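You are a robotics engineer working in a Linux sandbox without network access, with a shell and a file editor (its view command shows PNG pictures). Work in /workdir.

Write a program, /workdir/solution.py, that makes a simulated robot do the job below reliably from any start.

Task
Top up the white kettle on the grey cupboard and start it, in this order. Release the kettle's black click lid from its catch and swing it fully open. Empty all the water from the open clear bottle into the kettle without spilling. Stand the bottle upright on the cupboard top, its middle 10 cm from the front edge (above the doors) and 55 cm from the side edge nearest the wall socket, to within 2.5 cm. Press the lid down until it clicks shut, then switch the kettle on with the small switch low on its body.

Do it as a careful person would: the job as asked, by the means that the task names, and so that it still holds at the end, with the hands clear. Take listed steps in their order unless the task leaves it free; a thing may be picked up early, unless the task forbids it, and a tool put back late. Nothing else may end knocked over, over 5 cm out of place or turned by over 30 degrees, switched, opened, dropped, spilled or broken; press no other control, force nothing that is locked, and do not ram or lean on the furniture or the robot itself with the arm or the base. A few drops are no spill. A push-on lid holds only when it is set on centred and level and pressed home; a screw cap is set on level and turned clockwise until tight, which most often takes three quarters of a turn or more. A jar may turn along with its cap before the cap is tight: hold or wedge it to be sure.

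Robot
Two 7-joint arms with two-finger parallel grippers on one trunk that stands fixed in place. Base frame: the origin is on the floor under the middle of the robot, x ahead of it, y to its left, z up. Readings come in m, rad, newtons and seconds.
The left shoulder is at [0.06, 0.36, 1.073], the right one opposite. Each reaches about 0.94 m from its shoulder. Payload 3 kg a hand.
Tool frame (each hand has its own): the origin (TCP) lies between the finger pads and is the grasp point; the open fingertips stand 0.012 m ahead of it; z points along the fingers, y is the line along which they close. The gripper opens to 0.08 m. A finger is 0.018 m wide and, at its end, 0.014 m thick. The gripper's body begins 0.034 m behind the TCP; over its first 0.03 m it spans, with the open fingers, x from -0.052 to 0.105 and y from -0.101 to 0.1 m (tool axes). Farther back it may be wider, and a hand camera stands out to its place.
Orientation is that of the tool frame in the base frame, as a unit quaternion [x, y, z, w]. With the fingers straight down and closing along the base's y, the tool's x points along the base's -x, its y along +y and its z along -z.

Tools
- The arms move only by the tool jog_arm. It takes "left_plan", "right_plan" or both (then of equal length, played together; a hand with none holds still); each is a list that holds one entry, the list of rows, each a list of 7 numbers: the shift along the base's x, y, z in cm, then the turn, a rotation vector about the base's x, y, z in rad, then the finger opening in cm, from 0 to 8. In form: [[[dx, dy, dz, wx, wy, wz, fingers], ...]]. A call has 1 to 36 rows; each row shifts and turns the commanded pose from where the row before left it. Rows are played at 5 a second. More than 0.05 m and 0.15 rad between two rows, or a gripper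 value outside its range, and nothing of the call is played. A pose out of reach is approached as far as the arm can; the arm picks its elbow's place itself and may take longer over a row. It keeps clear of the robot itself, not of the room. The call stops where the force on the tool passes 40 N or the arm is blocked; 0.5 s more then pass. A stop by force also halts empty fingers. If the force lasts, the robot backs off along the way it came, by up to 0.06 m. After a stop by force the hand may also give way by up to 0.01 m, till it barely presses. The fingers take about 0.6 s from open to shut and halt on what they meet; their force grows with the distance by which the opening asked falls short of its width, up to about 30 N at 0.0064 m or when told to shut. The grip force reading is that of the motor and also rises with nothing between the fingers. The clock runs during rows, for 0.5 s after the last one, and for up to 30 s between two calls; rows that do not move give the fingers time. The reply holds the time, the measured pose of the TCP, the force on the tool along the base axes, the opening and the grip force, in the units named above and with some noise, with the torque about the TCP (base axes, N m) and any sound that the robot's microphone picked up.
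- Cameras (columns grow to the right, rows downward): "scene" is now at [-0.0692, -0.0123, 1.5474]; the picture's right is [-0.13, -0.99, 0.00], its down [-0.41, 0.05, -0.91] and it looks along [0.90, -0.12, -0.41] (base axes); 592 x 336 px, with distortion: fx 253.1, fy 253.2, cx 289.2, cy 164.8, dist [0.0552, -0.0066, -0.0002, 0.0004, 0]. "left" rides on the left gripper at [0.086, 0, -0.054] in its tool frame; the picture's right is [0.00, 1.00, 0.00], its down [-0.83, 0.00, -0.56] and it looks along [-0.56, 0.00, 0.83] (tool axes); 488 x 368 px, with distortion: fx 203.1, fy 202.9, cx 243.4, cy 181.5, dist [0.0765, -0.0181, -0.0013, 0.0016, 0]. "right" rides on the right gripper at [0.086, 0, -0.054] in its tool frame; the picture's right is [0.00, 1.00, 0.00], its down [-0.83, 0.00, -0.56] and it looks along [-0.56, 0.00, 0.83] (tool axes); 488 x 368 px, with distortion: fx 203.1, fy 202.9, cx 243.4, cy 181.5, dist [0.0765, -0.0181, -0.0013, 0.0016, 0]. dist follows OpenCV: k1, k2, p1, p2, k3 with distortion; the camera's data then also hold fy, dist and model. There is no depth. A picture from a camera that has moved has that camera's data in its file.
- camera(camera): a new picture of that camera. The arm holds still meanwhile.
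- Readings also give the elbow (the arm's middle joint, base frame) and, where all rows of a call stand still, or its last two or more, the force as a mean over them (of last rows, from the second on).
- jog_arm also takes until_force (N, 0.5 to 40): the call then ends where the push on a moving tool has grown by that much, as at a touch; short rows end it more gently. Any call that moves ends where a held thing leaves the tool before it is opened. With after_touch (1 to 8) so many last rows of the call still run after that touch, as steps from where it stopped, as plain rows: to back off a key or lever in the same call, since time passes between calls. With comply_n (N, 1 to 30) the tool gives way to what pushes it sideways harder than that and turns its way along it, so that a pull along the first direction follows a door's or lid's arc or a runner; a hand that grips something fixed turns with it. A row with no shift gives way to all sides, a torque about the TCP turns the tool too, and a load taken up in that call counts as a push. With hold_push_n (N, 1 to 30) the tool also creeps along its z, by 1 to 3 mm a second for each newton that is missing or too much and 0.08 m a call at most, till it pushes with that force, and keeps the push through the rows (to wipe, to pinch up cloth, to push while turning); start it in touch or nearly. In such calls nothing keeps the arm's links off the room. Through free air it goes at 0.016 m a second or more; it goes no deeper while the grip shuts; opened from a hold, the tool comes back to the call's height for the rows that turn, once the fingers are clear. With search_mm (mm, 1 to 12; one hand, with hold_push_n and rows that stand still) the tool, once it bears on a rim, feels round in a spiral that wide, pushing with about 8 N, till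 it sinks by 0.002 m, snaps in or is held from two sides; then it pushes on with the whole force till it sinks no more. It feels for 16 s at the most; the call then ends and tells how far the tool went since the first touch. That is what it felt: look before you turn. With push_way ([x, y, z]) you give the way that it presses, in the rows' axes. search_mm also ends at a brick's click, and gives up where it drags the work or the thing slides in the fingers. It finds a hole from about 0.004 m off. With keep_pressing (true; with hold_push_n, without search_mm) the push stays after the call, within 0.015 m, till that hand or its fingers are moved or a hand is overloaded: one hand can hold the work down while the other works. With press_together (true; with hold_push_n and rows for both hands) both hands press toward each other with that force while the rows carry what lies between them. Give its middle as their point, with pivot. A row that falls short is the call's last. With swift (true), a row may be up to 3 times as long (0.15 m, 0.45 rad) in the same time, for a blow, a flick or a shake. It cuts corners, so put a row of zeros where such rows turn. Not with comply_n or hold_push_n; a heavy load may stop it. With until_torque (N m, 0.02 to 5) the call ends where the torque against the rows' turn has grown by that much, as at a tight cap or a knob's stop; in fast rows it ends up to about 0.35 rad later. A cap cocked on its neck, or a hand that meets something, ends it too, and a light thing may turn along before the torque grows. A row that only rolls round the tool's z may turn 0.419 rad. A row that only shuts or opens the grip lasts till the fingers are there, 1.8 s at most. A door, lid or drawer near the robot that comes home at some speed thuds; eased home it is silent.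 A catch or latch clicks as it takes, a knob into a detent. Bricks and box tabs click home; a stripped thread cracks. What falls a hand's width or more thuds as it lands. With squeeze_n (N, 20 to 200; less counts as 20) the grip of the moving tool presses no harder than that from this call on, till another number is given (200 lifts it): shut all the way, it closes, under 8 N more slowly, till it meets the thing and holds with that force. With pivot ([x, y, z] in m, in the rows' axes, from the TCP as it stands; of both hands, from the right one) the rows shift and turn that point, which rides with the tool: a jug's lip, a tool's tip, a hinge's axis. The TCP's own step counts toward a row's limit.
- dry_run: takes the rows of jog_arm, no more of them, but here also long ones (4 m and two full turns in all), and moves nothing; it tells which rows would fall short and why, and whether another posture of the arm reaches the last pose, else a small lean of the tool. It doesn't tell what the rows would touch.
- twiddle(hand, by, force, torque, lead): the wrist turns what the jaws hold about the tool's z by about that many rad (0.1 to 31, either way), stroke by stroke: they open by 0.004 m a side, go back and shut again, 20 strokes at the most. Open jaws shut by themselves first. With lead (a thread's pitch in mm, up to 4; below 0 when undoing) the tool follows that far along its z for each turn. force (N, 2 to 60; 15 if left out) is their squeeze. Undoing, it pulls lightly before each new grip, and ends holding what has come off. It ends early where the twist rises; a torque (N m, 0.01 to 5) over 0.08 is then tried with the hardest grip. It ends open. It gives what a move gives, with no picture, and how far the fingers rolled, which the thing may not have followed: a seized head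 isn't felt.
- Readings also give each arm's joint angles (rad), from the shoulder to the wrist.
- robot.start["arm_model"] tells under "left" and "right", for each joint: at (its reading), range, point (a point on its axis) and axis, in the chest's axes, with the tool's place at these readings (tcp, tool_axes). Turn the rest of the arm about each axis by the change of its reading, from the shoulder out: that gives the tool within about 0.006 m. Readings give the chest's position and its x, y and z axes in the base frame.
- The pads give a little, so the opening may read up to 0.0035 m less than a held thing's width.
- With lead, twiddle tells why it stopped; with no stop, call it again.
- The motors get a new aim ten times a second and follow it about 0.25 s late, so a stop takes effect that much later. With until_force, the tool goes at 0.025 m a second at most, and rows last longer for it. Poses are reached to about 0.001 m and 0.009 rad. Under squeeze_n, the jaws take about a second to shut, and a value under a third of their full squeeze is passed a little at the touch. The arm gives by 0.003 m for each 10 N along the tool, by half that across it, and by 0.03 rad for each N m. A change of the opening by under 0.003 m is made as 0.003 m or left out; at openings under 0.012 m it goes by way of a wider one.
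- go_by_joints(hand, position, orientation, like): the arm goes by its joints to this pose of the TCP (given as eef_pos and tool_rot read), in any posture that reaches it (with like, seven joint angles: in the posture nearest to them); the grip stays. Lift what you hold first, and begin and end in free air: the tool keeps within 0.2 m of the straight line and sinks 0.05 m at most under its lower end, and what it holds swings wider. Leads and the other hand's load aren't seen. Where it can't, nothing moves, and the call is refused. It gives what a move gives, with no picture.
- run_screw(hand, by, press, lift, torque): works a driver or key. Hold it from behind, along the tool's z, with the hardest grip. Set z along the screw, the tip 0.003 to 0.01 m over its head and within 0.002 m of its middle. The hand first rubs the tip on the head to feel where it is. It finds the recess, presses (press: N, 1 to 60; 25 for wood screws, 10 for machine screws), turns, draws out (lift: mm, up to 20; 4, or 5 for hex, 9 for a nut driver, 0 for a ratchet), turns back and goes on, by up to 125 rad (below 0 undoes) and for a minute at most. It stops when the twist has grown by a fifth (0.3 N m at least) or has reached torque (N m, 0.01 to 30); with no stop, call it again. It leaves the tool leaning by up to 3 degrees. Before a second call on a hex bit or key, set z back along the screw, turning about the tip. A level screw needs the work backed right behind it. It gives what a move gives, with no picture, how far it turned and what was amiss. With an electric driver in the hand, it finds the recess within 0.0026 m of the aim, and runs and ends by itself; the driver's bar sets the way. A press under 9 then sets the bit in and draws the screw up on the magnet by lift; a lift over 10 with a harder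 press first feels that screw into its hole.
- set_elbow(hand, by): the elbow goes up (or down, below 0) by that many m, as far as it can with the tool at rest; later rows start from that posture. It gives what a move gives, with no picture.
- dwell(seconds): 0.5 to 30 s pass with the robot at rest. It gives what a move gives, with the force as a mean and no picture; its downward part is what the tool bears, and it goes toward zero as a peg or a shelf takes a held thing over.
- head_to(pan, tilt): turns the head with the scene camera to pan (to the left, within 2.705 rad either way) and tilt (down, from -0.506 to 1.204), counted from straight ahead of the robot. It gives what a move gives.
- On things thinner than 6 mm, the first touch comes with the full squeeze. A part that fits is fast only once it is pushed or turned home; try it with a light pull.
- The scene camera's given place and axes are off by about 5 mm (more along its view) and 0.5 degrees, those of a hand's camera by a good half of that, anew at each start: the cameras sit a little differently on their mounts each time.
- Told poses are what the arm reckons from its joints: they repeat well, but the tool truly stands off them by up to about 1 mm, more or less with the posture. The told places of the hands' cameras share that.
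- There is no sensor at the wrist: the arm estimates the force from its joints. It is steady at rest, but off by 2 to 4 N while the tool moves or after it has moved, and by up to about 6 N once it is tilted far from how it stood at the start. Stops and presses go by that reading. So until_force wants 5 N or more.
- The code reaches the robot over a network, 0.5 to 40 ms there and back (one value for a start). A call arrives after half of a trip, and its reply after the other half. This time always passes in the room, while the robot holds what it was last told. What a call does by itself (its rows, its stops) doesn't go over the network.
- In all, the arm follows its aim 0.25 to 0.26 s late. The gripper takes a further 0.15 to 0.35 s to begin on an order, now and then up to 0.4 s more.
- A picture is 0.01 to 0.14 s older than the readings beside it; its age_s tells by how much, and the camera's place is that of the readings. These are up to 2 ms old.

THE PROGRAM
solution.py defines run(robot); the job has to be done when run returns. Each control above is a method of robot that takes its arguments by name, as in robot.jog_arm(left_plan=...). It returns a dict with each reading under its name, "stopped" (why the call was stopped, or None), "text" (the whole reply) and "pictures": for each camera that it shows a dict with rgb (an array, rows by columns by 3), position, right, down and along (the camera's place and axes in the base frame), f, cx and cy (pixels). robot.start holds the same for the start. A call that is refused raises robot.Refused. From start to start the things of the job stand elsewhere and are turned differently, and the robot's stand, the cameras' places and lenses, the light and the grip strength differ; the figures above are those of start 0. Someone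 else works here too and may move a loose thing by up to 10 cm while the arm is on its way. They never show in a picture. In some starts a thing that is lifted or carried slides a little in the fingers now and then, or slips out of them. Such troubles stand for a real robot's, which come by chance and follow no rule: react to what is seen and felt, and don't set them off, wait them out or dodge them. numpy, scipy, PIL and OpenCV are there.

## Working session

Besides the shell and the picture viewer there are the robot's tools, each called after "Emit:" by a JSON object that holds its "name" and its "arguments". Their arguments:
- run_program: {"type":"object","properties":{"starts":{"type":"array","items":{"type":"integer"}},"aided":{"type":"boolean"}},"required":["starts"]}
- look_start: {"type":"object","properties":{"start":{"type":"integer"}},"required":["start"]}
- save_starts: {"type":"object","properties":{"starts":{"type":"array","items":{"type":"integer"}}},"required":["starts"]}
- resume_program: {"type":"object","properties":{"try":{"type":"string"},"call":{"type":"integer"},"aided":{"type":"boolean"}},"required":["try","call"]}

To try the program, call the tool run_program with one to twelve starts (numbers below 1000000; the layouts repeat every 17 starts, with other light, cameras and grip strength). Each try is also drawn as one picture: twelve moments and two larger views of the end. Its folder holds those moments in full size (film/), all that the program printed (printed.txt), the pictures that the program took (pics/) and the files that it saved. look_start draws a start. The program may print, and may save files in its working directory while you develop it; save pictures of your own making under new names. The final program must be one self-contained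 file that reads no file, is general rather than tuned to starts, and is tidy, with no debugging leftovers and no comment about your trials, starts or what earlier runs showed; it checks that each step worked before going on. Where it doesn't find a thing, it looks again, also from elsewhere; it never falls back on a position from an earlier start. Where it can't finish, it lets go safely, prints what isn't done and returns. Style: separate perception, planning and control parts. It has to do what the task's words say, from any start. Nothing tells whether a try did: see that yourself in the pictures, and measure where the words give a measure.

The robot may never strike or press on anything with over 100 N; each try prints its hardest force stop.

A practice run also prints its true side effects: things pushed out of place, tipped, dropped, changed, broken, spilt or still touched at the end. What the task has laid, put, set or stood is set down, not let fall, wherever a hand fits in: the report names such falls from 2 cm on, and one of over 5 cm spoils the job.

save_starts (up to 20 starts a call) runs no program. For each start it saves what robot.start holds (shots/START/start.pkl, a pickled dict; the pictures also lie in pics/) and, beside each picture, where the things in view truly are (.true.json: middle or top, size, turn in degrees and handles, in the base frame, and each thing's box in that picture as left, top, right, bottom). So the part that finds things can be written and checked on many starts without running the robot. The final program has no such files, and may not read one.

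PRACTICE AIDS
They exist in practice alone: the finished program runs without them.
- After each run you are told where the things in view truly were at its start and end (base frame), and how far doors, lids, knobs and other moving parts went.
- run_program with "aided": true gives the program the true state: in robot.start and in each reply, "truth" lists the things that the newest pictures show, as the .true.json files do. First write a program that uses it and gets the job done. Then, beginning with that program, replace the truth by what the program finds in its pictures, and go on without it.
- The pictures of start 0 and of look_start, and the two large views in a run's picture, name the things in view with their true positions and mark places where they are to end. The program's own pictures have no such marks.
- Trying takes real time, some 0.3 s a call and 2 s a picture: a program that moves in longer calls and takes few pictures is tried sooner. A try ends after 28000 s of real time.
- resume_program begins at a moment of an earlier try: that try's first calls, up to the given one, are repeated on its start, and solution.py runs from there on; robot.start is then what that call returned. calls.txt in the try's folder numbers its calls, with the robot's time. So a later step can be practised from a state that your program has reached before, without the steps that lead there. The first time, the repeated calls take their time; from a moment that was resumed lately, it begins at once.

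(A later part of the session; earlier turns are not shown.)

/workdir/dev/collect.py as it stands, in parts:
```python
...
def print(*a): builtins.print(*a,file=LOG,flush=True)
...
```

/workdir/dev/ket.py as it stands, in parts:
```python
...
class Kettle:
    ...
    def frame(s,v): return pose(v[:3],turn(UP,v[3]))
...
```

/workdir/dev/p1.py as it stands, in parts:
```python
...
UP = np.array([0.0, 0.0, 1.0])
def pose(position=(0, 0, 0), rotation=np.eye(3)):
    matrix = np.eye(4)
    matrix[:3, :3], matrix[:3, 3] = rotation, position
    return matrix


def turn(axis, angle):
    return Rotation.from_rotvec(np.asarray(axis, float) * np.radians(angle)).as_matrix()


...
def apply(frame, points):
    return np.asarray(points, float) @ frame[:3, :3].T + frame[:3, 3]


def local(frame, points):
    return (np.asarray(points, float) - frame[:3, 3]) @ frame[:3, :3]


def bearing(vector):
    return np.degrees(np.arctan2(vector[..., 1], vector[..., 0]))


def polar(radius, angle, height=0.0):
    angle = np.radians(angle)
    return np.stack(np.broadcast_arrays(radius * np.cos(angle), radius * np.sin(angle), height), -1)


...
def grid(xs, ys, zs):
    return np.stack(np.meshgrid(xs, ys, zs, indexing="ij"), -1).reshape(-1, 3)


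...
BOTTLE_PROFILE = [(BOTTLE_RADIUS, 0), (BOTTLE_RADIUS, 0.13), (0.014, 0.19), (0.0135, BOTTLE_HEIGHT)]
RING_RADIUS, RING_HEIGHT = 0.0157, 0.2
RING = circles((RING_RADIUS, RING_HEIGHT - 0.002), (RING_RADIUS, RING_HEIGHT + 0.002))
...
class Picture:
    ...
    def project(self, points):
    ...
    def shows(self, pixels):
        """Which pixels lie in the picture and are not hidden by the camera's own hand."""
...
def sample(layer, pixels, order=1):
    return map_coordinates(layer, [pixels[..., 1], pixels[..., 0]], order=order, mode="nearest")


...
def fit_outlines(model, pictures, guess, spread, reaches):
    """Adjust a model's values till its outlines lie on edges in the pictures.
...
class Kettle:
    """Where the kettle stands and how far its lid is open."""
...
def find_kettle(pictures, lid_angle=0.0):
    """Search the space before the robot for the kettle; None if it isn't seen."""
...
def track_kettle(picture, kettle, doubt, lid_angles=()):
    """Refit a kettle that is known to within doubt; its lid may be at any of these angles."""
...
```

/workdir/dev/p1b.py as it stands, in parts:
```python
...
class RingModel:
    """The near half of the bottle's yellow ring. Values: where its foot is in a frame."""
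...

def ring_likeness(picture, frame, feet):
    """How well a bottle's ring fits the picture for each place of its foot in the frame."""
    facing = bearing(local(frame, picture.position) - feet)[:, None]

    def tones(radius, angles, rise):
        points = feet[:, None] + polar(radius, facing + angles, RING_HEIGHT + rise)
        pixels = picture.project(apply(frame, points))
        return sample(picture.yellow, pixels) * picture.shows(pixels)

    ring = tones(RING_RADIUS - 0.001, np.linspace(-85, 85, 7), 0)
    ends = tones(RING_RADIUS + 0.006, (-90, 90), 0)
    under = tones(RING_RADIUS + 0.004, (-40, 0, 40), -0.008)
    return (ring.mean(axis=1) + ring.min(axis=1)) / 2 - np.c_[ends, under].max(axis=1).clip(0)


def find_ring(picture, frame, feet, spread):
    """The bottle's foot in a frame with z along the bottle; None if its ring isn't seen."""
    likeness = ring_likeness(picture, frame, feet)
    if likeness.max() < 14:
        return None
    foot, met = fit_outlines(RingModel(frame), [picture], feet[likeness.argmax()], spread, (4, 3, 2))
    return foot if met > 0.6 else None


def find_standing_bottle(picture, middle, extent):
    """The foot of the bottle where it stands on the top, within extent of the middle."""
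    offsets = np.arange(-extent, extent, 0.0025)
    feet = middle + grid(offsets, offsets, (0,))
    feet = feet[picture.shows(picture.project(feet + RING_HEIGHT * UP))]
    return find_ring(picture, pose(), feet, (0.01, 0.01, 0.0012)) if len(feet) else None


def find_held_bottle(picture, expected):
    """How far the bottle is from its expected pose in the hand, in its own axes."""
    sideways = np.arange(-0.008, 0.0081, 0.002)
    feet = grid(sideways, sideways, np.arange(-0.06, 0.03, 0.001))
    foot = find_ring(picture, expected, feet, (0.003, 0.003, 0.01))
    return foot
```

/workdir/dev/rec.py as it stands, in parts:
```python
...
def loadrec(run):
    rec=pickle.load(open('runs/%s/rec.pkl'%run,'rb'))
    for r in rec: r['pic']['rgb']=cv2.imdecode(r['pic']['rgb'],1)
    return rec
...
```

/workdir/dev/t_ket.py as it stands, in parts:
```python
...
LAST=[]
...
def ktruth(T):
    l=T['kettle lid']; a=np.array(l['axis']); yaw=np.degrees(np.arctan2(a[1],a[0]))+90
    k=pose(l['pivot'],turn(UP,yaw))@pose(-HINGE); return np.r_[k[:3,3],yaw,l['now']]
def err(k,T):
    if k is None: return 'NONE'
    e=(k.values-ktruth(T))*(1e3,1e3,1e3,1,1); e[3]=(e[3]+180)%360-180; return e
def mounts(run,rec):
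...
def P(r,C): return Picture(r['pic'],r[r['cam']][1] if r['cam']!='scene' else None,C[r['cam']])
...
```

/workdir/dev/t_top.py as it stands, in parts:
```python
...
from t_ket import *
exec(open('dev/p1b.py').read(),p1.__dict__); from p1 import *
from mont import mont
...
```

```bash
cd /workdir
python - <<'E'
s=open('dev/p1b.py').read()
i=s.index('def ring_likeness')
s=s[:i]+'''def ring_likeness(picture, frame, feet):
    """How well a bottle's ring fits the picture for each place of its foot in the frame."""
    eye = local(frame, picture.position) - feet - RING_HEIGHT * UP
    margin = 0.0015 + 1.5 * np.linalg.norm(eye, axis=1, keepdims=True) / picture.focal[0]

    def tones(radius, angles, rise):
        points = feet[:, None] + polar(radius, bearing(eye)[:, None] + angles, RING_HEIGHT + rise)
        pixels = picture.project(apply(frame, points))
        return sample(picture.yellow, pixels).clip(0, 50) * picture.shows(pixels)

    ring = tones(RING_RADIUS - 0.001, np.linspace(-80, 80, 7), 0)
    ends = tones(RING_RADIUS + margin, (-90, 90), 0)
    under = tones(RING_RADIUS + 0.004, (-40, 0, 40), -0.008)
    return (ring.mean(axis=1) + ring.min(axis=1)) / 2 - np.c_[ends, under].max(axis=1)


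def find_ring(pictures, frame, feet, spread):
    """The bottle's foot in a frame with z along the bottle; None if its ring isn't seen."""
    likeness = np.array([ring_likeness(picture, frame, feet) for picture in pictures])
    best = likeness.clip(0).sum(axis=0).argmax()
    pictures = [picture for picture, like in zip(pictures, likeness[:, best]) if like > 12]
    if not pictures:
        return None
    foot, met = fit_outlines(RingModel(frame), pictures, feet[best], spread, (6, 4, 3, 2))
    return foot if met > 0.6 else None


def find_standing_bottle(pictures, middle, extent):
    """The foot of the bottle where it stands on the top, within extent of the middle."""
    offsets = np.arange(-extent, extent, 0.0025)
    feet = middle + grid(offsets, offsets, (-0.002, 0, 0.002))
    return find_ring(pictures, pose(), feet, (0.01, 0.01, 0.0015))


def find_held_bottle(picture, expected):
    """How far the bottle is from its expected pose in the hand, in its own axes."""
    sideways = np.arange(-0.008, 0.0081, 0.002)
    feet = grid(sideways, sideways, np.arange(-0.06, 0.03, 0.001))
    return find_ring([picture], expected, feet, (0.003, 0.003, 0.01))
'''
open('dev/p1b.py','w').write(s)
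E
cat > dev/t_bot.py <<'E'
import sys; sys.path.insert(0,'dev')
from t_ket import *
exec(open('dev/p1b.py').read(),p1.__dict__); from p1 import *
for run in RUNS:
    rec=loadrec(run);C=mounts(run,rec);T=rec[0]['truth']
    k=track_kettle(P(get(rec,'over','right'),C),Kettle(ktruth(T)),.003)
    corner=ktruth(T)[:3]+(-0.195,-0.198,0)
    s=run[9:]+' z%.1f'%((k.foot[2]-0.86)*1e3)
    goal=corner+(0.1,0.55,0); goal[2]=k.foot[2]
    W=('watch','right')
    for views in ([('start','left'),('start','right')],[('b0','left')],[W],[('b0','left'),W],[('b1','left')],[('b2','left')],[('b3','left')],[('placed','left')]):
        rs=[get(rec,*v) for v in views];ps=[P(r,C) for r in rs];LAST.clear(); tr=np.array(rs[0]['truth']['water bottle']['centre'])-(0,0,0.1065)
        mid,ext=(goal+(0.1,0,0),0.3) if views[0][0] in('start','b0','watch') else (np.r_[tr[:2]+0.013,k.foot[2]],0.12)
        t=time.time();b=find_standing_bottle(ps,mid,ext);t=time.time()-t
        o=np.arange(-ext,ext,0.0025); feet=mid+grid(o,o,(-.002,0,.002))
        L=sum(ring_likeness(p,pose(),feet).clip(0) for p in ps); far=np.linalg.norm(feet-tr,axis=1)>0.04
        s+=' %s %d/%d %.1f|'%('NONE' if b is None else ((b-tr)[:2]*1e3).round().astype(int),L[~far].max(),L[far].max(),LAST[-1] if LAST else 0)
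    print(s,'%.1f'%t)
E
time python dev/t_bot.py
```

```text
1 z-1.0 [-5 -1] 56/15 0.8| [-2  0] 33/9 0.8| [-3 -3] 42/4 0.8| [ 0 -1] 73/9 0.8| [7 1] 42/4 1.0| NONE 43/27 0.5| NONE 3/20 0.0| [4 1] 50/15 0.9| 0.1
19 z-1.6 [-5 -2] 40/20 0.8| [-4  2] 28/12 0.9| [-1 -2] 29/4 0.8| [-1  3] 45/12 0.8| [2 3] 47/8 1.0| [6 3] 49/6 1.0| [2 2] 50/13 1.0| [4 4] 49/17 1.0| 0.1
20 z-0.4 NONE 25/18 0.6| [-2  1] 29/4 0.8| [1 0] 43/11 0.9| [2 1] 62/11 0.8| [8 2] 45/5 1.0| [4 1] 50/4 1.0| [3 0] 50/13 1.0| [7 3] 49/17 1.0| 0.1
21 z0.6 NONE 61/15 0.6| [ 0 -1] 35/12 0.7| [1 1] 38/10 0.9| [ 0 -1] 64/12 0.8| [ 1 -1] 49/5 0.9| [8 0] 50/4 1.0| [ 3 -1] 49/24 1.0| [5 1] 50/17 1.0| 0.1
22 z-1.1 [-4 -1] 51/14 0.8| [ 0 -2] 30/13 0.9| [-1 -2] 40/5 0.9| [ 2 -1] 67/13 0.8| [8 1] 47/6 1.0| [4 1] 50/7 1.0| [2 0] 49/11 1.0| [6 1] 49/16 1.0| 0.1
23 z-0.6 [-2 -1] 40/15 0.9| [-1  2] 33/12 0.9| [ 0 -2] 25/3 0.9| [1 2] 51/12 0.8| [3 4] 48/9 1.0| [8 5] 49/8 1.0| [3 3] 50/16 1.0| [6 5] 49/5 1.0| 0.1
24 z-1.7 [-6 -2] 45/22 0.8| [2 2] 31/4 0.9| [-1  1] 44/5 1.0| [1 2] 64/5 0.8| [12  2] 44/8 1.0| [3 1] 50/12 1.0| [1 0] 50/9 1.0| [7 2] 48/9 1.0| 0.1
25 z1.4 [-7 -2] 43/16 0.8| [-4  1] 32/10 0.7| [-4 -7] 41/8 1.0| [-1  1] 63/10 0.8| [2 1] 45/11 1.0| [4 0] 49/6 1.0| [0 0] 50/14 1.0| [3 2] 50/15 0.9| 0.1
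26 z-0.2 [-1 -4] 46/20 0.9| [-4  1] 25/12 0.8| [2 3] 40/4 0.9| [0 1] 54/12 0.8| [-1  1] 44/8 1.0| [3 1] 50/4 1.0| [4 1] 50/18 1.0| [8 2] 49/16 1.0| 0.1
27 z-0.5 [-5 -2] 41/25 0.8| [-3  0] 15/10 0.8| [-1  1] 37/9 0.9| [0 0] 49/10 0.7| [9 1] 43/8 1.0| [6 0] 49/5 1.0| [ 2 -1] 46/14 1.0| [8 2] 50/17 1.0| 0.1
28 z-0.7 [-1  1] 50/14 0.8| [-1  2] 34/13 1.0| [-1 -3] 33/2 0.9| [-1  1] 57/13 0.8| [9 6] 48/8 1.0| [2 3] 50/9 1.0| [3 3] 49/15 1.0| [5 4] 49/17 1.0| 0.1
29 z-2.4 [-3 -1] 45/21 0.9| [2 0] 27/6 0.9| [-2  1] 41/6 1.0| [-1 -1] 57/6 0.9| [13  3] 42/5 1.0| [6 1] 50/6 1.0| [4 0] 50/15 1.0| [12  5] 49/16 1.0| 0.1
30 z1.4 [-6 -5] 63/16 0.8| [-3  0] 32/12 0.8| [ 1 -2] 42/5 1.0| [1 0] 66/12 0.9| [3 1] 47/8 1.0| [3 1] 50/5 1.0| [3 1] 50/20 1.0| [5 2] 50/16 0.9| 0.1
31 z-1.3 [-7 -6] 30/22 0.9| [-1  0] 29/4 0.9| [-4 -7] 45/10 0.9| [1 0] 62/10 0.7| [11  2] 40/7 1.0| [15  4] 49/5 0.9| [4 1] 50/12 1.0| [7 2] 49/15 1.0| 0.1
32 z-0.3 [-2 -3] 27/20 0.9| [ 0 -1] 33/4 0.8| [ 0 -4] 44/9 1.0| [ 1 -1] 70/9 0.9| [7 1] 44/3 1.0| [8 1] 49/6 1.0| [0 0] 50/9 1.0| [3 1] 49/17 1.0| 0.1
33 z-0.7 [-2 -3] 47/18 0.8| [-1  0] 31/7 0.8| [-1  0] 38/10 1.0| [1 0] 59/10 0.7| [5 1] 43/3 1.0| [6 1] 50/7 1.0| [4 0] 50/9 1.0| [8 3] 49/15 0.9| 0.1
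real	1m57.699s
user	1m48.179s
sys	0m6.699s
```

```bash
cd /workdir && sed -i 's/^RING_RADIUS, RING_HEIGHT = 0.0157, 0.2/RING_RADIUS, RING_HEIGHT = 0.0153, 0.2/' dev/p1.py && cat > dev/t_held.py <<'E'
import sys; sys.path.insert(0,'dev')
from t_ket import *
exec(open('dev/p1b.py').read(),p1.__dict__); from p1 import *
def aim(heading, pitch, roll=0.0):
    level = np.array([[0.0, 0, 1], [0, -1, 0], [1, 0, 0]])
    return turn(UP, heading) @ turn((0, 1, 0), pitch) @ level @ turn(UP, roll)
held = pose((-0.08, 0, 0.003), aim(0, 0).T)
for run in RUNS[1:]:
    rec=loadrec(run);C=mounts(run,rec); s=run[9:]
    for r in rec:
        if r['cam']=='right' and r['tag'] in ('lifted','p25','p55','p75','p95','p125','over_goal'):
            F=r['left'][0]@held; LAST.clear()
            tr=local(F,r['truth']['water bottle']['centre'])-(0,0,0.1065)
            b=find_held_bottle(P(r,C),F)
            s+=' %s(%d) %s %.1f|'%(r['tag'][:4],tr[2]*1e3,'NONE' if b is None else ((b-tr)*1e3).round().astype(int),LAST[-1] if LAST else 0)
    print(s)
    s='     '
    k=track_kettle(P(get(rec,'over','right'),C),Kettle(ktruth(rec[0]['truth'])),.003)
    W=('watch','right')
    for views in ([('b0','left'),W],[('b1','left')],[('b2','left')],[('b3','left')],[('b1','left'),W],[('b2','left'),W],[('b3','left'),W]):
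        rs=[get(rec,*v) for v in views];ps=[P(r,C) for r in rs];LAST.clear(); tr=np.array(rs[0]['truth']['water bottle']['centre'])-(0,0,0.1065)
        b=find_standing_bottle(ps,np.r_[tr[:2]+0.013,k.foot[2]],0.12)
        s+=' %s %.1f|'%('NONE' if b is None else ((b-tr)*1e3).round().astype(int),LAST[-1] if LAST else 0)
    print(s)
E
time python dev/t_held.py
```

```text
19 lift(0) [ 6  9 -6] 1.0| p25(0) [10  4  0] 1.0| p55(0) [ 7  1 -3] 0.9| p75(0) [ 9 -4 -6] 0.9| p95(-1) [ 7 -4 -2] 1.0| p125(-2) [ 7 -4  1] 1.0| over(-1) [ 6  9 -6] 1.0|
      [-1  3 -3] 0.8| [ 1  3 -1] 1.0| [-1  1  0] 1.0| [-1  2  0] 1.0| [ 6  4 -3] 0.8| [-1  1  0] 1.0| [-1  2  0] 1.0|
20 lift(0) [ 0  0 -1] 0.9| p25(0) [ 4  2 -1] 1.0| p55(0) [ 9  2 -3] 0.9| p75(0) [ 8 -3 -5] 1.0| p95(0) [ 9 -5 -3] 1.0| p125(0) [ 6 -3  0] 1.0| over(-2) [ 2  1 -3] 1.0|
      [ 1  1 -2] 0.8| [1 1 0] 1.0| [2 1 0] 1.0| [0 0 0] 1.0| NONE 0.6| [-2  0  1] 0.8| [0 0 0] 0.8|
21 lift(0) [ 3  4 -2] 1.0| p25(-3) [5 3 0] 1.0| p55(-3) [ 5  2 -2] 0.9| p75(-3) [ 7  0 -5] 1.0| p95(-3) [ 7 -1 -4] 1.0| p125(-4) [ 4 -2 -1] 1.0| over(-3) [ 7  7 -4] 1.0|
      [ 0 -2  1] 0.8| [ 0 -2  1] 1.0| [ 1 -1  1] 1.0| [ 1 -2  1] 1.0| [ 0 -2  1] 1.0| [ 0 -2  1] 1.0| [ 0 -2  1] 1.0|
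22 lift(0) [ 2  2 -3] 1.0| p25(0) [ 8  3 -1] 1.0| p55(0) [ 6  1 -3] 0.9| p75(-1) [ 3  0 -1] 1.0| p95(-1) [ 6 -3 -2] 1.0| p125(-1) [ 6 -2  1] 1.0| over(0) [ 8  8 -6] 1.0|
      [ 1 -1 -1] 0.8| [6 1 0] 1.0| [2 0 1] 1.0| [-1 -1  2] 1.0| [4 0 0] 0.7| [3 0 1] 0.7| [-1 -1  2] 0.8|
23 lift(-32) [ 3  2 -3] 0.9| p25(-32) [-4 -1  1] 1.0| p55(-30) [ 3  1 -2] 0.9| p75(-31) [ 6 -2 -5] 1.0| p95(-30) [ 8 -5 -4] 1.0| p125(-30) [ 9 -4 -1] 1.0| over(-32) [ 7  8 -5] 1.0|
      [ 0  2 -2] 0.8| [2 3 0] 1.0| [4 4 0] 1.0| [0 2 1] 1.0| [ 7  5 -2] 0.8| [6 4 0] 0.7| [0 2 1] 0.7|
24 lift(0) [ 3  9 -7] 0.9| p25(-3) [ 8  3 -3] 1.0| p55(-2) [ 9  1 -6] 0.9| p75(-2) [ 8 -5 -7] 1.0| p95(-2) [ 8 -8 -5] 1.0| p125(-2) [ 8 -8  1] 1.0| over(-16) [-4 -5 -2] 0.9|
      [ 0  1 -2] 0.8| [1 1 1] 1.0| [0 0 1] 1.0| [-1  0  1] 1.0| [ 3  1 -1] 0.7| [-2  0  1] 0.7| [-2  0  1] 0.8|
25 lift(0) [-8 -7  1] 1.0| p25(0) [ 7  2 -2] 1.0| p55(0) [ 2  1 -2] 0.9| p75(0) [ 3 -2 -5] 1.0| p95(0) [ 8 -6 -5] 1.0| p125(0) [ 8 -5  0] 1.0| over(0) [ 3  9 -5] 1.0|
      [-1  1 -1] 0.8| [1 1 0] 1.0| [-1 -1  1] 1.0| [-2 -1  1] 1.0| [1 1 0] 0.7| [ 1 -1  1] 0.7| [-2 -1  1] 0.8|
26 lift(-32) [ 3  5 -3] 0.9| lift(0) [ 6  8 -4] 1.0| p25(0) [7 2 0] 1.0| p55(0) [4 1 0] 0.9| p75(0) [ 7 -2 -3] 1.0| p95(0) [ 7 -4 -2] 1.0| p125(0) [ 5 -2  2] 1.0| over(0) [ 5  4 -3] 1.0|
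      [ 1  3 -2] 0.9| [-2  1  0] 1.0| [0 1 0] 1.0| [1 1 0] 1.0| [ 1  1 -1] 0.9| [0 0 0] 1.0| [1 1 0] 0.9|
27 lift(0) [ 5  4 -5] 1.0| p25(0) [ 6  2 -1] 1.0| p55(0) [ 5  0 -2] 0.9| p75(0) [ 4 -2 -3] 0.9| p95(0) [ 6 -4 -3] 1.0| p125(0) [ 8 -5  0] 1.0| over(0) [ 6  7 -5] 1.0|
      [-1  0 -1] 0.7| [ 8  1 -2] 1.0| [3 0 1] 1.0| [-1 -1  1] 1.0| [2 0 0] 0.8| [ 2 -1  1] 0.8| [-1 -2  1] 0.9|
28 lift(0) [ 4  5 -1] 1.0| p25(0) [8 3 0] 1.0| p55(0) [ 9  2 -2] 0.9| p75(0) [ 8 -2 -5] 1.0| p95(0) [ 6 -3 -3] 1.0| p125(0) [ 6 -2  0] 1.0| over(-3) [ 6  7 -2] 1.0|
      [-1  1  0] 0.8| [3 4 0] 1.0| [-1  2  2] 1.0| [0 2 1] 1.0| [3 4 0] 0.8| [5 4 0] 0.8| [0 2 1] 0.9|
29 lift(0) [ 0  2 -3] 0.9| p25(0) [ 6  4 -1] 1.0| p55(0) [ 7  2 -4] 1.0| p75(0) [ 6 -3 -6] 1.0| p95(0) [ 6 -4 -4] 1.0| p125(0) [ 7 -5  1] 0.9| over(0) [ 5  8 -6] 1.0|
      [-1 -1  0] 0.9| [12  3 -4] 1.0| [5 1 0] 1.0| [2 0 1] 1.0| [1 0 0] 0.8| [1 0 1] 0.8| [1 0 1] 0.8|
30 lift(1) [ 6  8 -4] 1.0| p25(0) [7 2 0] 1.0| p55(1) [ 5  0 -1] 0.9| p75(0) [ 7 -2 -3] 1.0| p95(1) [ 8 -4 -2] 1.0| p125(1) [ 8 -3  2] 1.0| over(0) [ 7  8 -4] 1.0|
      [ 0 -1  0] 0.8| [2 1 0] 1.0| [3 1 1] 1.0| [0 0 1] 1.0| [3 1 0] 0.8| [2 0 1] 0.9| [1 0 1] 0.9|
31 lift(0) [-3 -4 -1] 1.0| p25(0) [ 6  3 -3] 1.0| p55(0) [ 6  1 -4] 0.9| p75(1) [ 6 -4 -6] 1.0| p95(1) [ 8 -6 -4] 1.0| p125(0) [ 6 -5  2] 1.0| over(0) [ 4  7 -6] 1.0|
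      [ 1  0 -3] 0.8| [10  2 -3] 1.0| [2 1 1] 1.0| [1 1 1] 1.0| [3 1 0] 0.6| [3 1 1] 0.7| [2 1 1] 0.8|
32 lift(0) [ 2  3 -4] 0.8| p25(0) [ 6  1 -1] 1.0| p55(0) [3 0 0] 0.9| p75(-1) [ 4 -3 -2] 0.9| p95(-1) [ 9 -5 -2] 1.0| p125(0) [ 8 -5  2] 1.0| over(0) [ 6  5 -5] 1.0|
      [ 0 -1 -1] 0.8| [ 6  1 -2] 1.0| [7 1 0] 0.9| [-2  0  0] 1.0| [ 4  0 -1] 0.8| [ 0 -1  1] 0.8| [-1  0  0] 0.9|
33 lift(-32) [ 2  6 -6] 0.9| lift(0) [ 0  1 -2] 0.9| p25(0) [ 7  4 -1] 1.0| p55(0) [ 9  2 -4] 1.0| p75(0) [ 8 -4 -7] 1.0| p95(0) [ 9 -6 -4] 1.0| p125(0) [ 7 -4  1] 1.0| over(0) [ 6  8 -6] 1.0|
      [ 1  1 -2] 0.8| [3 1 0] 1.0| [0 0 1] 1.0| [2 0 1] 1.0| [2 0 0] 0.6| [2 0 1] 0.7| [1 0 1] 0.8|
real	0m24.184s
user	0m23.302s
sys	0m0.468s
```

```bash
cd /workdir && for r in runs/011_start1 runs/01[23]*; do f=$r/log.txt; [ -f $f ] || f=$r/printed.txt; echo $r $(grep heard $f | awk '{print $1}' | tr '\n' ' ') $(grep -B1 "LOOK p65\|LOOK p125" $f | grep -o "F \[[^]]*\]" | awk '{print $4}' | tr '\n' ' '); done; sed -n 1,12p runs/013_start26/calls.txt | cut -c1-200; ls runs/013_start26/pics | head -5
cat > dev/t_k2.py <<'E'
import sys; sys.path.insert(0,'dev')
from t_ket import *
for run in RUNS[1:]:
    rec=loadrec(run);C=mounts(run,rec);s=run[9:]
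    r=get(rec,'watch','right'); k=track_kettle(P(r,C),Kettle(ktruth(r['truth'])),.003)
    for tag in ('ready','p25','p55','p65','p95'):
        r=get(rec,tag,'right');LAST.clear()
        k2=track_kettle(P(r,C),k,.003)
        s+=' | %s %s %.2f'%(tag,err(k2,r['truth'])[[0,1,2,4]] if k2 else None,LAST[-1])
    LAST.clear(); k0=find_kettle([P(get(rec,'head','scene'),C),P(rec[1],C),P(rec[2],C)])
    print(s,'| F',err(k0,rec[0]['truth']),np.round(LAST,2).tolist())
E
python dev/t_k2.py
```

```text
runs/011_start1 press switch 0.2] 3.2]
runs/012_start19 press switch -3.4] -2.1]
runs/012_start20 press switch -3.7] -2.4]
runs/012_start21 press switch 0.4] 2.1]
runs/012_start22 press switch -2.7] 2.2]
runs/012_start23 press switch 0.1] 2.0]
runs/012_start24 press switch -3.6] -0.8]
runs/013_start25 press switch -5.4] 0.0]
runs/013_start26 press switch -3.5] -0.4]
runs/013_start27 press switch -2.6] 1.8]
runs/013_start28 press switch -3.8] -0.7]
runs/013_start29 press switch -5.6] -1.4]
runs/013_start30 press switch -2.6] 0.7]
runs/013_start31 press switch -6.6] -1.5]
runs/013_start32 press switch -4.5] -3.6]
runs/013_start33 press switch -7.0] -3.1]
1 1.2 s head_to
2 1.3 s camera
3 3.8 s jog_arm
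4 3.9 s camera
5 5.4 s jog_arm
6 5.5 s camera
7 6.6 s jog_arm
8 6.7 s camera
9 8.9 s jog_arm
10 13.5 s jog_arm
11 13.5 s camera
12 15.3 s jog_arm
000_left.json
000_left.png
000_right.json
000_right.png
000_scene.json
19 | ready [-0.5 -1.4 -1.5 -0.3] 0.86 | p25 [-0.6 -1.4 -1.4 -0.3] 0.86 | p55 [-0.5 -1.5 -1.6 -0.3] 0.86 | p65 [-0.5 -1.4 -1.6 -0.3] 0.86 | p95 [-0.5 -1.5 -1.7 -0.3] 0.87 | F [-0.9 -1.  -1.3  0.1 -0.5] [0.96, 0.96, 0.3]
20 | ready [-0.5 -1.  -0.8 -0.3] 0.88 | p25 [-0.4 -0.9 -0.8 -0.2] 0.88 | p55 [-0.5 -1.  -0.8 -0.3] 0.87 | p65 [-0.4 -1.  -0.9 -0.3] 0.87 | p95 [-0.4 -1.  -0.9 -0.3] 0.87 | F [-0.9 -3.7 -1.4  0.1 -0.6] [0.79, 0.8, 0.55]
21 | ready [ 2.1  1.  -0.2 -0.2] 0.90 | p25 [ 2.1  1.  -0.2 -0.3] 0.89 | p55 [ 2.3  1.1 -0.3 -0.3] 0.89 | p65 [ 2.2  1.  -0.2 -0.2] 0.88 | p95 [ 2.2  1.1 -0.2 -0.2] 0.89 | F [-2.5  0.7  2.7  0.1 -0.4] [0.76, 0.65, 0.42]
22 | ready [ 1.3 -1.6 -0.9 -0.5] 0.89 | p25 [ 1.2 -1.5 -0.8 -0.4] 0.89 | p55 [ 1.2 -1.5 -0.8 -0.5] 0.88 | p65 [ 1.2 -1.6 -0.8 -0.5] 0.88 | p95 [ 1.2 -1.6 -0.9 -0.4] 0.88 | F [-0.7 -0.9 -0.8  0.3 -0.3] [0.69, 0.59, 0.47]
23 | ready [ 1.2 -2.  -1.2 -0.2] 0.85 | p25 [ 1.1 -1.9 -1.2 -0.2] 0.85 | p55 [ 1.1 -1.9 -1.1 -0.2] 0.86 | p65 [ 1.2 -2.  -1.2 -0.2] 0.84 | p95 [ 1.1 -1.9 -1.2 -0.2] 0.85 | F [ 0.1 -2.9  1.2  0.2 -0.9] [0.88, 0.88, 0.34]
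24 | ready [-2.  -0.8 -3.  -0.2] 0.88 | p25 [-2.  -0.7 -2.9 -0.3] 0.87 | p55 [-2.  -0.7 -2.9 -0.3] 0.87 | p65 [-2.  -0.8 -3.  -0.3] 0.87 | p95 [-2.1 -0.7 -2.8 -0.3] 0.88 | F [-6.5 -1.9  1.9 -0.4 -0.4] [0.73, 0.72, 0.74]
25 | ready [-1.1  0.3 -1.2 -0.2] 0.84 | p25 [-1.3  0.5 -1.  -0.2] 0.84 | p55 [-1.   0.3 -1.2 -0.2] 0.84 | p65 [-1.1  0.3 -1.1 -0.2] 0.84 | p95 [-1.1  0.2 -1.2 -0.2] 0.83 | F [-6.5  0.1  3.7 -0.2 -0.7] [0.88, 0.71, 0.32]
26 | ready [-0.2 -2.2 -0.6  0.1] 0.87 | p25 [-0.2 -2.2 -0.6  0.1] 0.88 | p55 [-0.1 -2.2 -0.7  0.1] 0.86 | p65 [-0.1 -2.2 -0.6  0.2] 0.87 | p95 [-0.1 -2.2 -0.7  0.1] 0.86 | F [ 1.8 -3.  -0.8 -0.3 -0.6] [0.74, 0.73, 0.74]
27 | ready [ 1.3 -0.4 -1.2  0.1] 0.89 | p25 [ 1.3 -0.4 -1.1  0.1] 0.89 | p55 [ 1.6 -0.5 -1.3  0. ] 0.89 | p65 [ 1.5 -0.5 -1.2  0. ] 0.89 | p95 [ 1.5 -0.5 -1.2  0. ] 0.89 | F [-3.  -3.3  0.2 -0.  -0.4] [0.91, 0.91, 0.91]
28 | ready [ 2.   0.1 -1.3  0.8] 0.89 | p25 [ 1.9  0.1 -1.   0.8] 0.85 | p55 [ 1.8  0.1 -1.1  0.8] 0.89 | p65 [ 2.1  0.1 -1.2  0.8] 0.86 | p95 [ 1.8  0.  -1.1  0.8] 0.88 | F [ 2.6 -0.6 -1.3  0.3 -0. ] [0.94, 0.55, 0.93]
29 | ready [-0.6 -0.8 -1.2 -0.4] 0.89 | p25 [-0.6 -0.9 -1.  -0.4] 0.89 | p55 [-0.3 -0.7 -1.2 -0.3] 0.89 | p65 [-0.3 -0.8 -1.3 -0.4] 0.89 | p95 [-0.4 -0.6 -1.2 -0.3] 0.89 | F [-1.1  1.3  0.7  0.7 -0.5] [0.8, 0.8, 0.82]
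30 | ready [ 0.3 -1.6 -0.2  0.1] 0.88 | p25 [ 0.3 -1.6 -0.2  0.1] 0.89 | p55 [ 0.5 -1.6 -0.4  0.1] 0.88 | p65 [ 0.5 -1.6 -0.4  0.1] 0.88 | p95 [ 0.4 -1.6 -0.3  0.1] 0.88 | F [-3.  -2.6  5.6 -0.4 -0.5] [0.87, 0.61, 0.89]
31 | ready [-2.3 -0.9 -2.1 -0.4] 0.88 | p25 [-2.3 -0.8 -2.1 -0.4] 0.88 | p55 [-2.3 -0.8 -2.1 -0.5] 0.87 | p65 [-2.4 -0.8 -2.1 -0.5] 0.88 | p95 [-2.3 -0.8 -2.1 -0.5] 0.87 | F [ 1.9  1.  -5.8  0.6  0.4] [0.94, 0.95, 0.59]
32 | ready [ 0.3 -1.7 -1.3  0. ] 0.89 | p25 [ 0.3 -1.6 -1.3  0.1] 0.88 | p55 [ 0.4 -1.6 -1.4  0. ] 0.90 | p65 [ 0.3 -1.6 -1.3  0.1] 0.90 | p95 [ 0.4 -1.7 -1.4  0. ] 0.89 | F [-2.  -1.4  0.1 -0.1 -0.1] [0.79, 0.52, 0.8]
33 | ready [ 0.3 -1.  -0.9 -0.4] 0.88 | p25 [ 0.1 -0.9 -0.8 -0.4] 0.88 | p55 [ 0.3 -1.  -1.  -0.5] 0.89 | p65 [ 0.2 -1.  -1.  -0.5] 0.88 | p95 [ 0.2 -1.  -0.9 -0.5] 0.88 | F [-0.3 -1.9  1.7  0.2 -0.9] [0.92, 0.43, 0.92]
```

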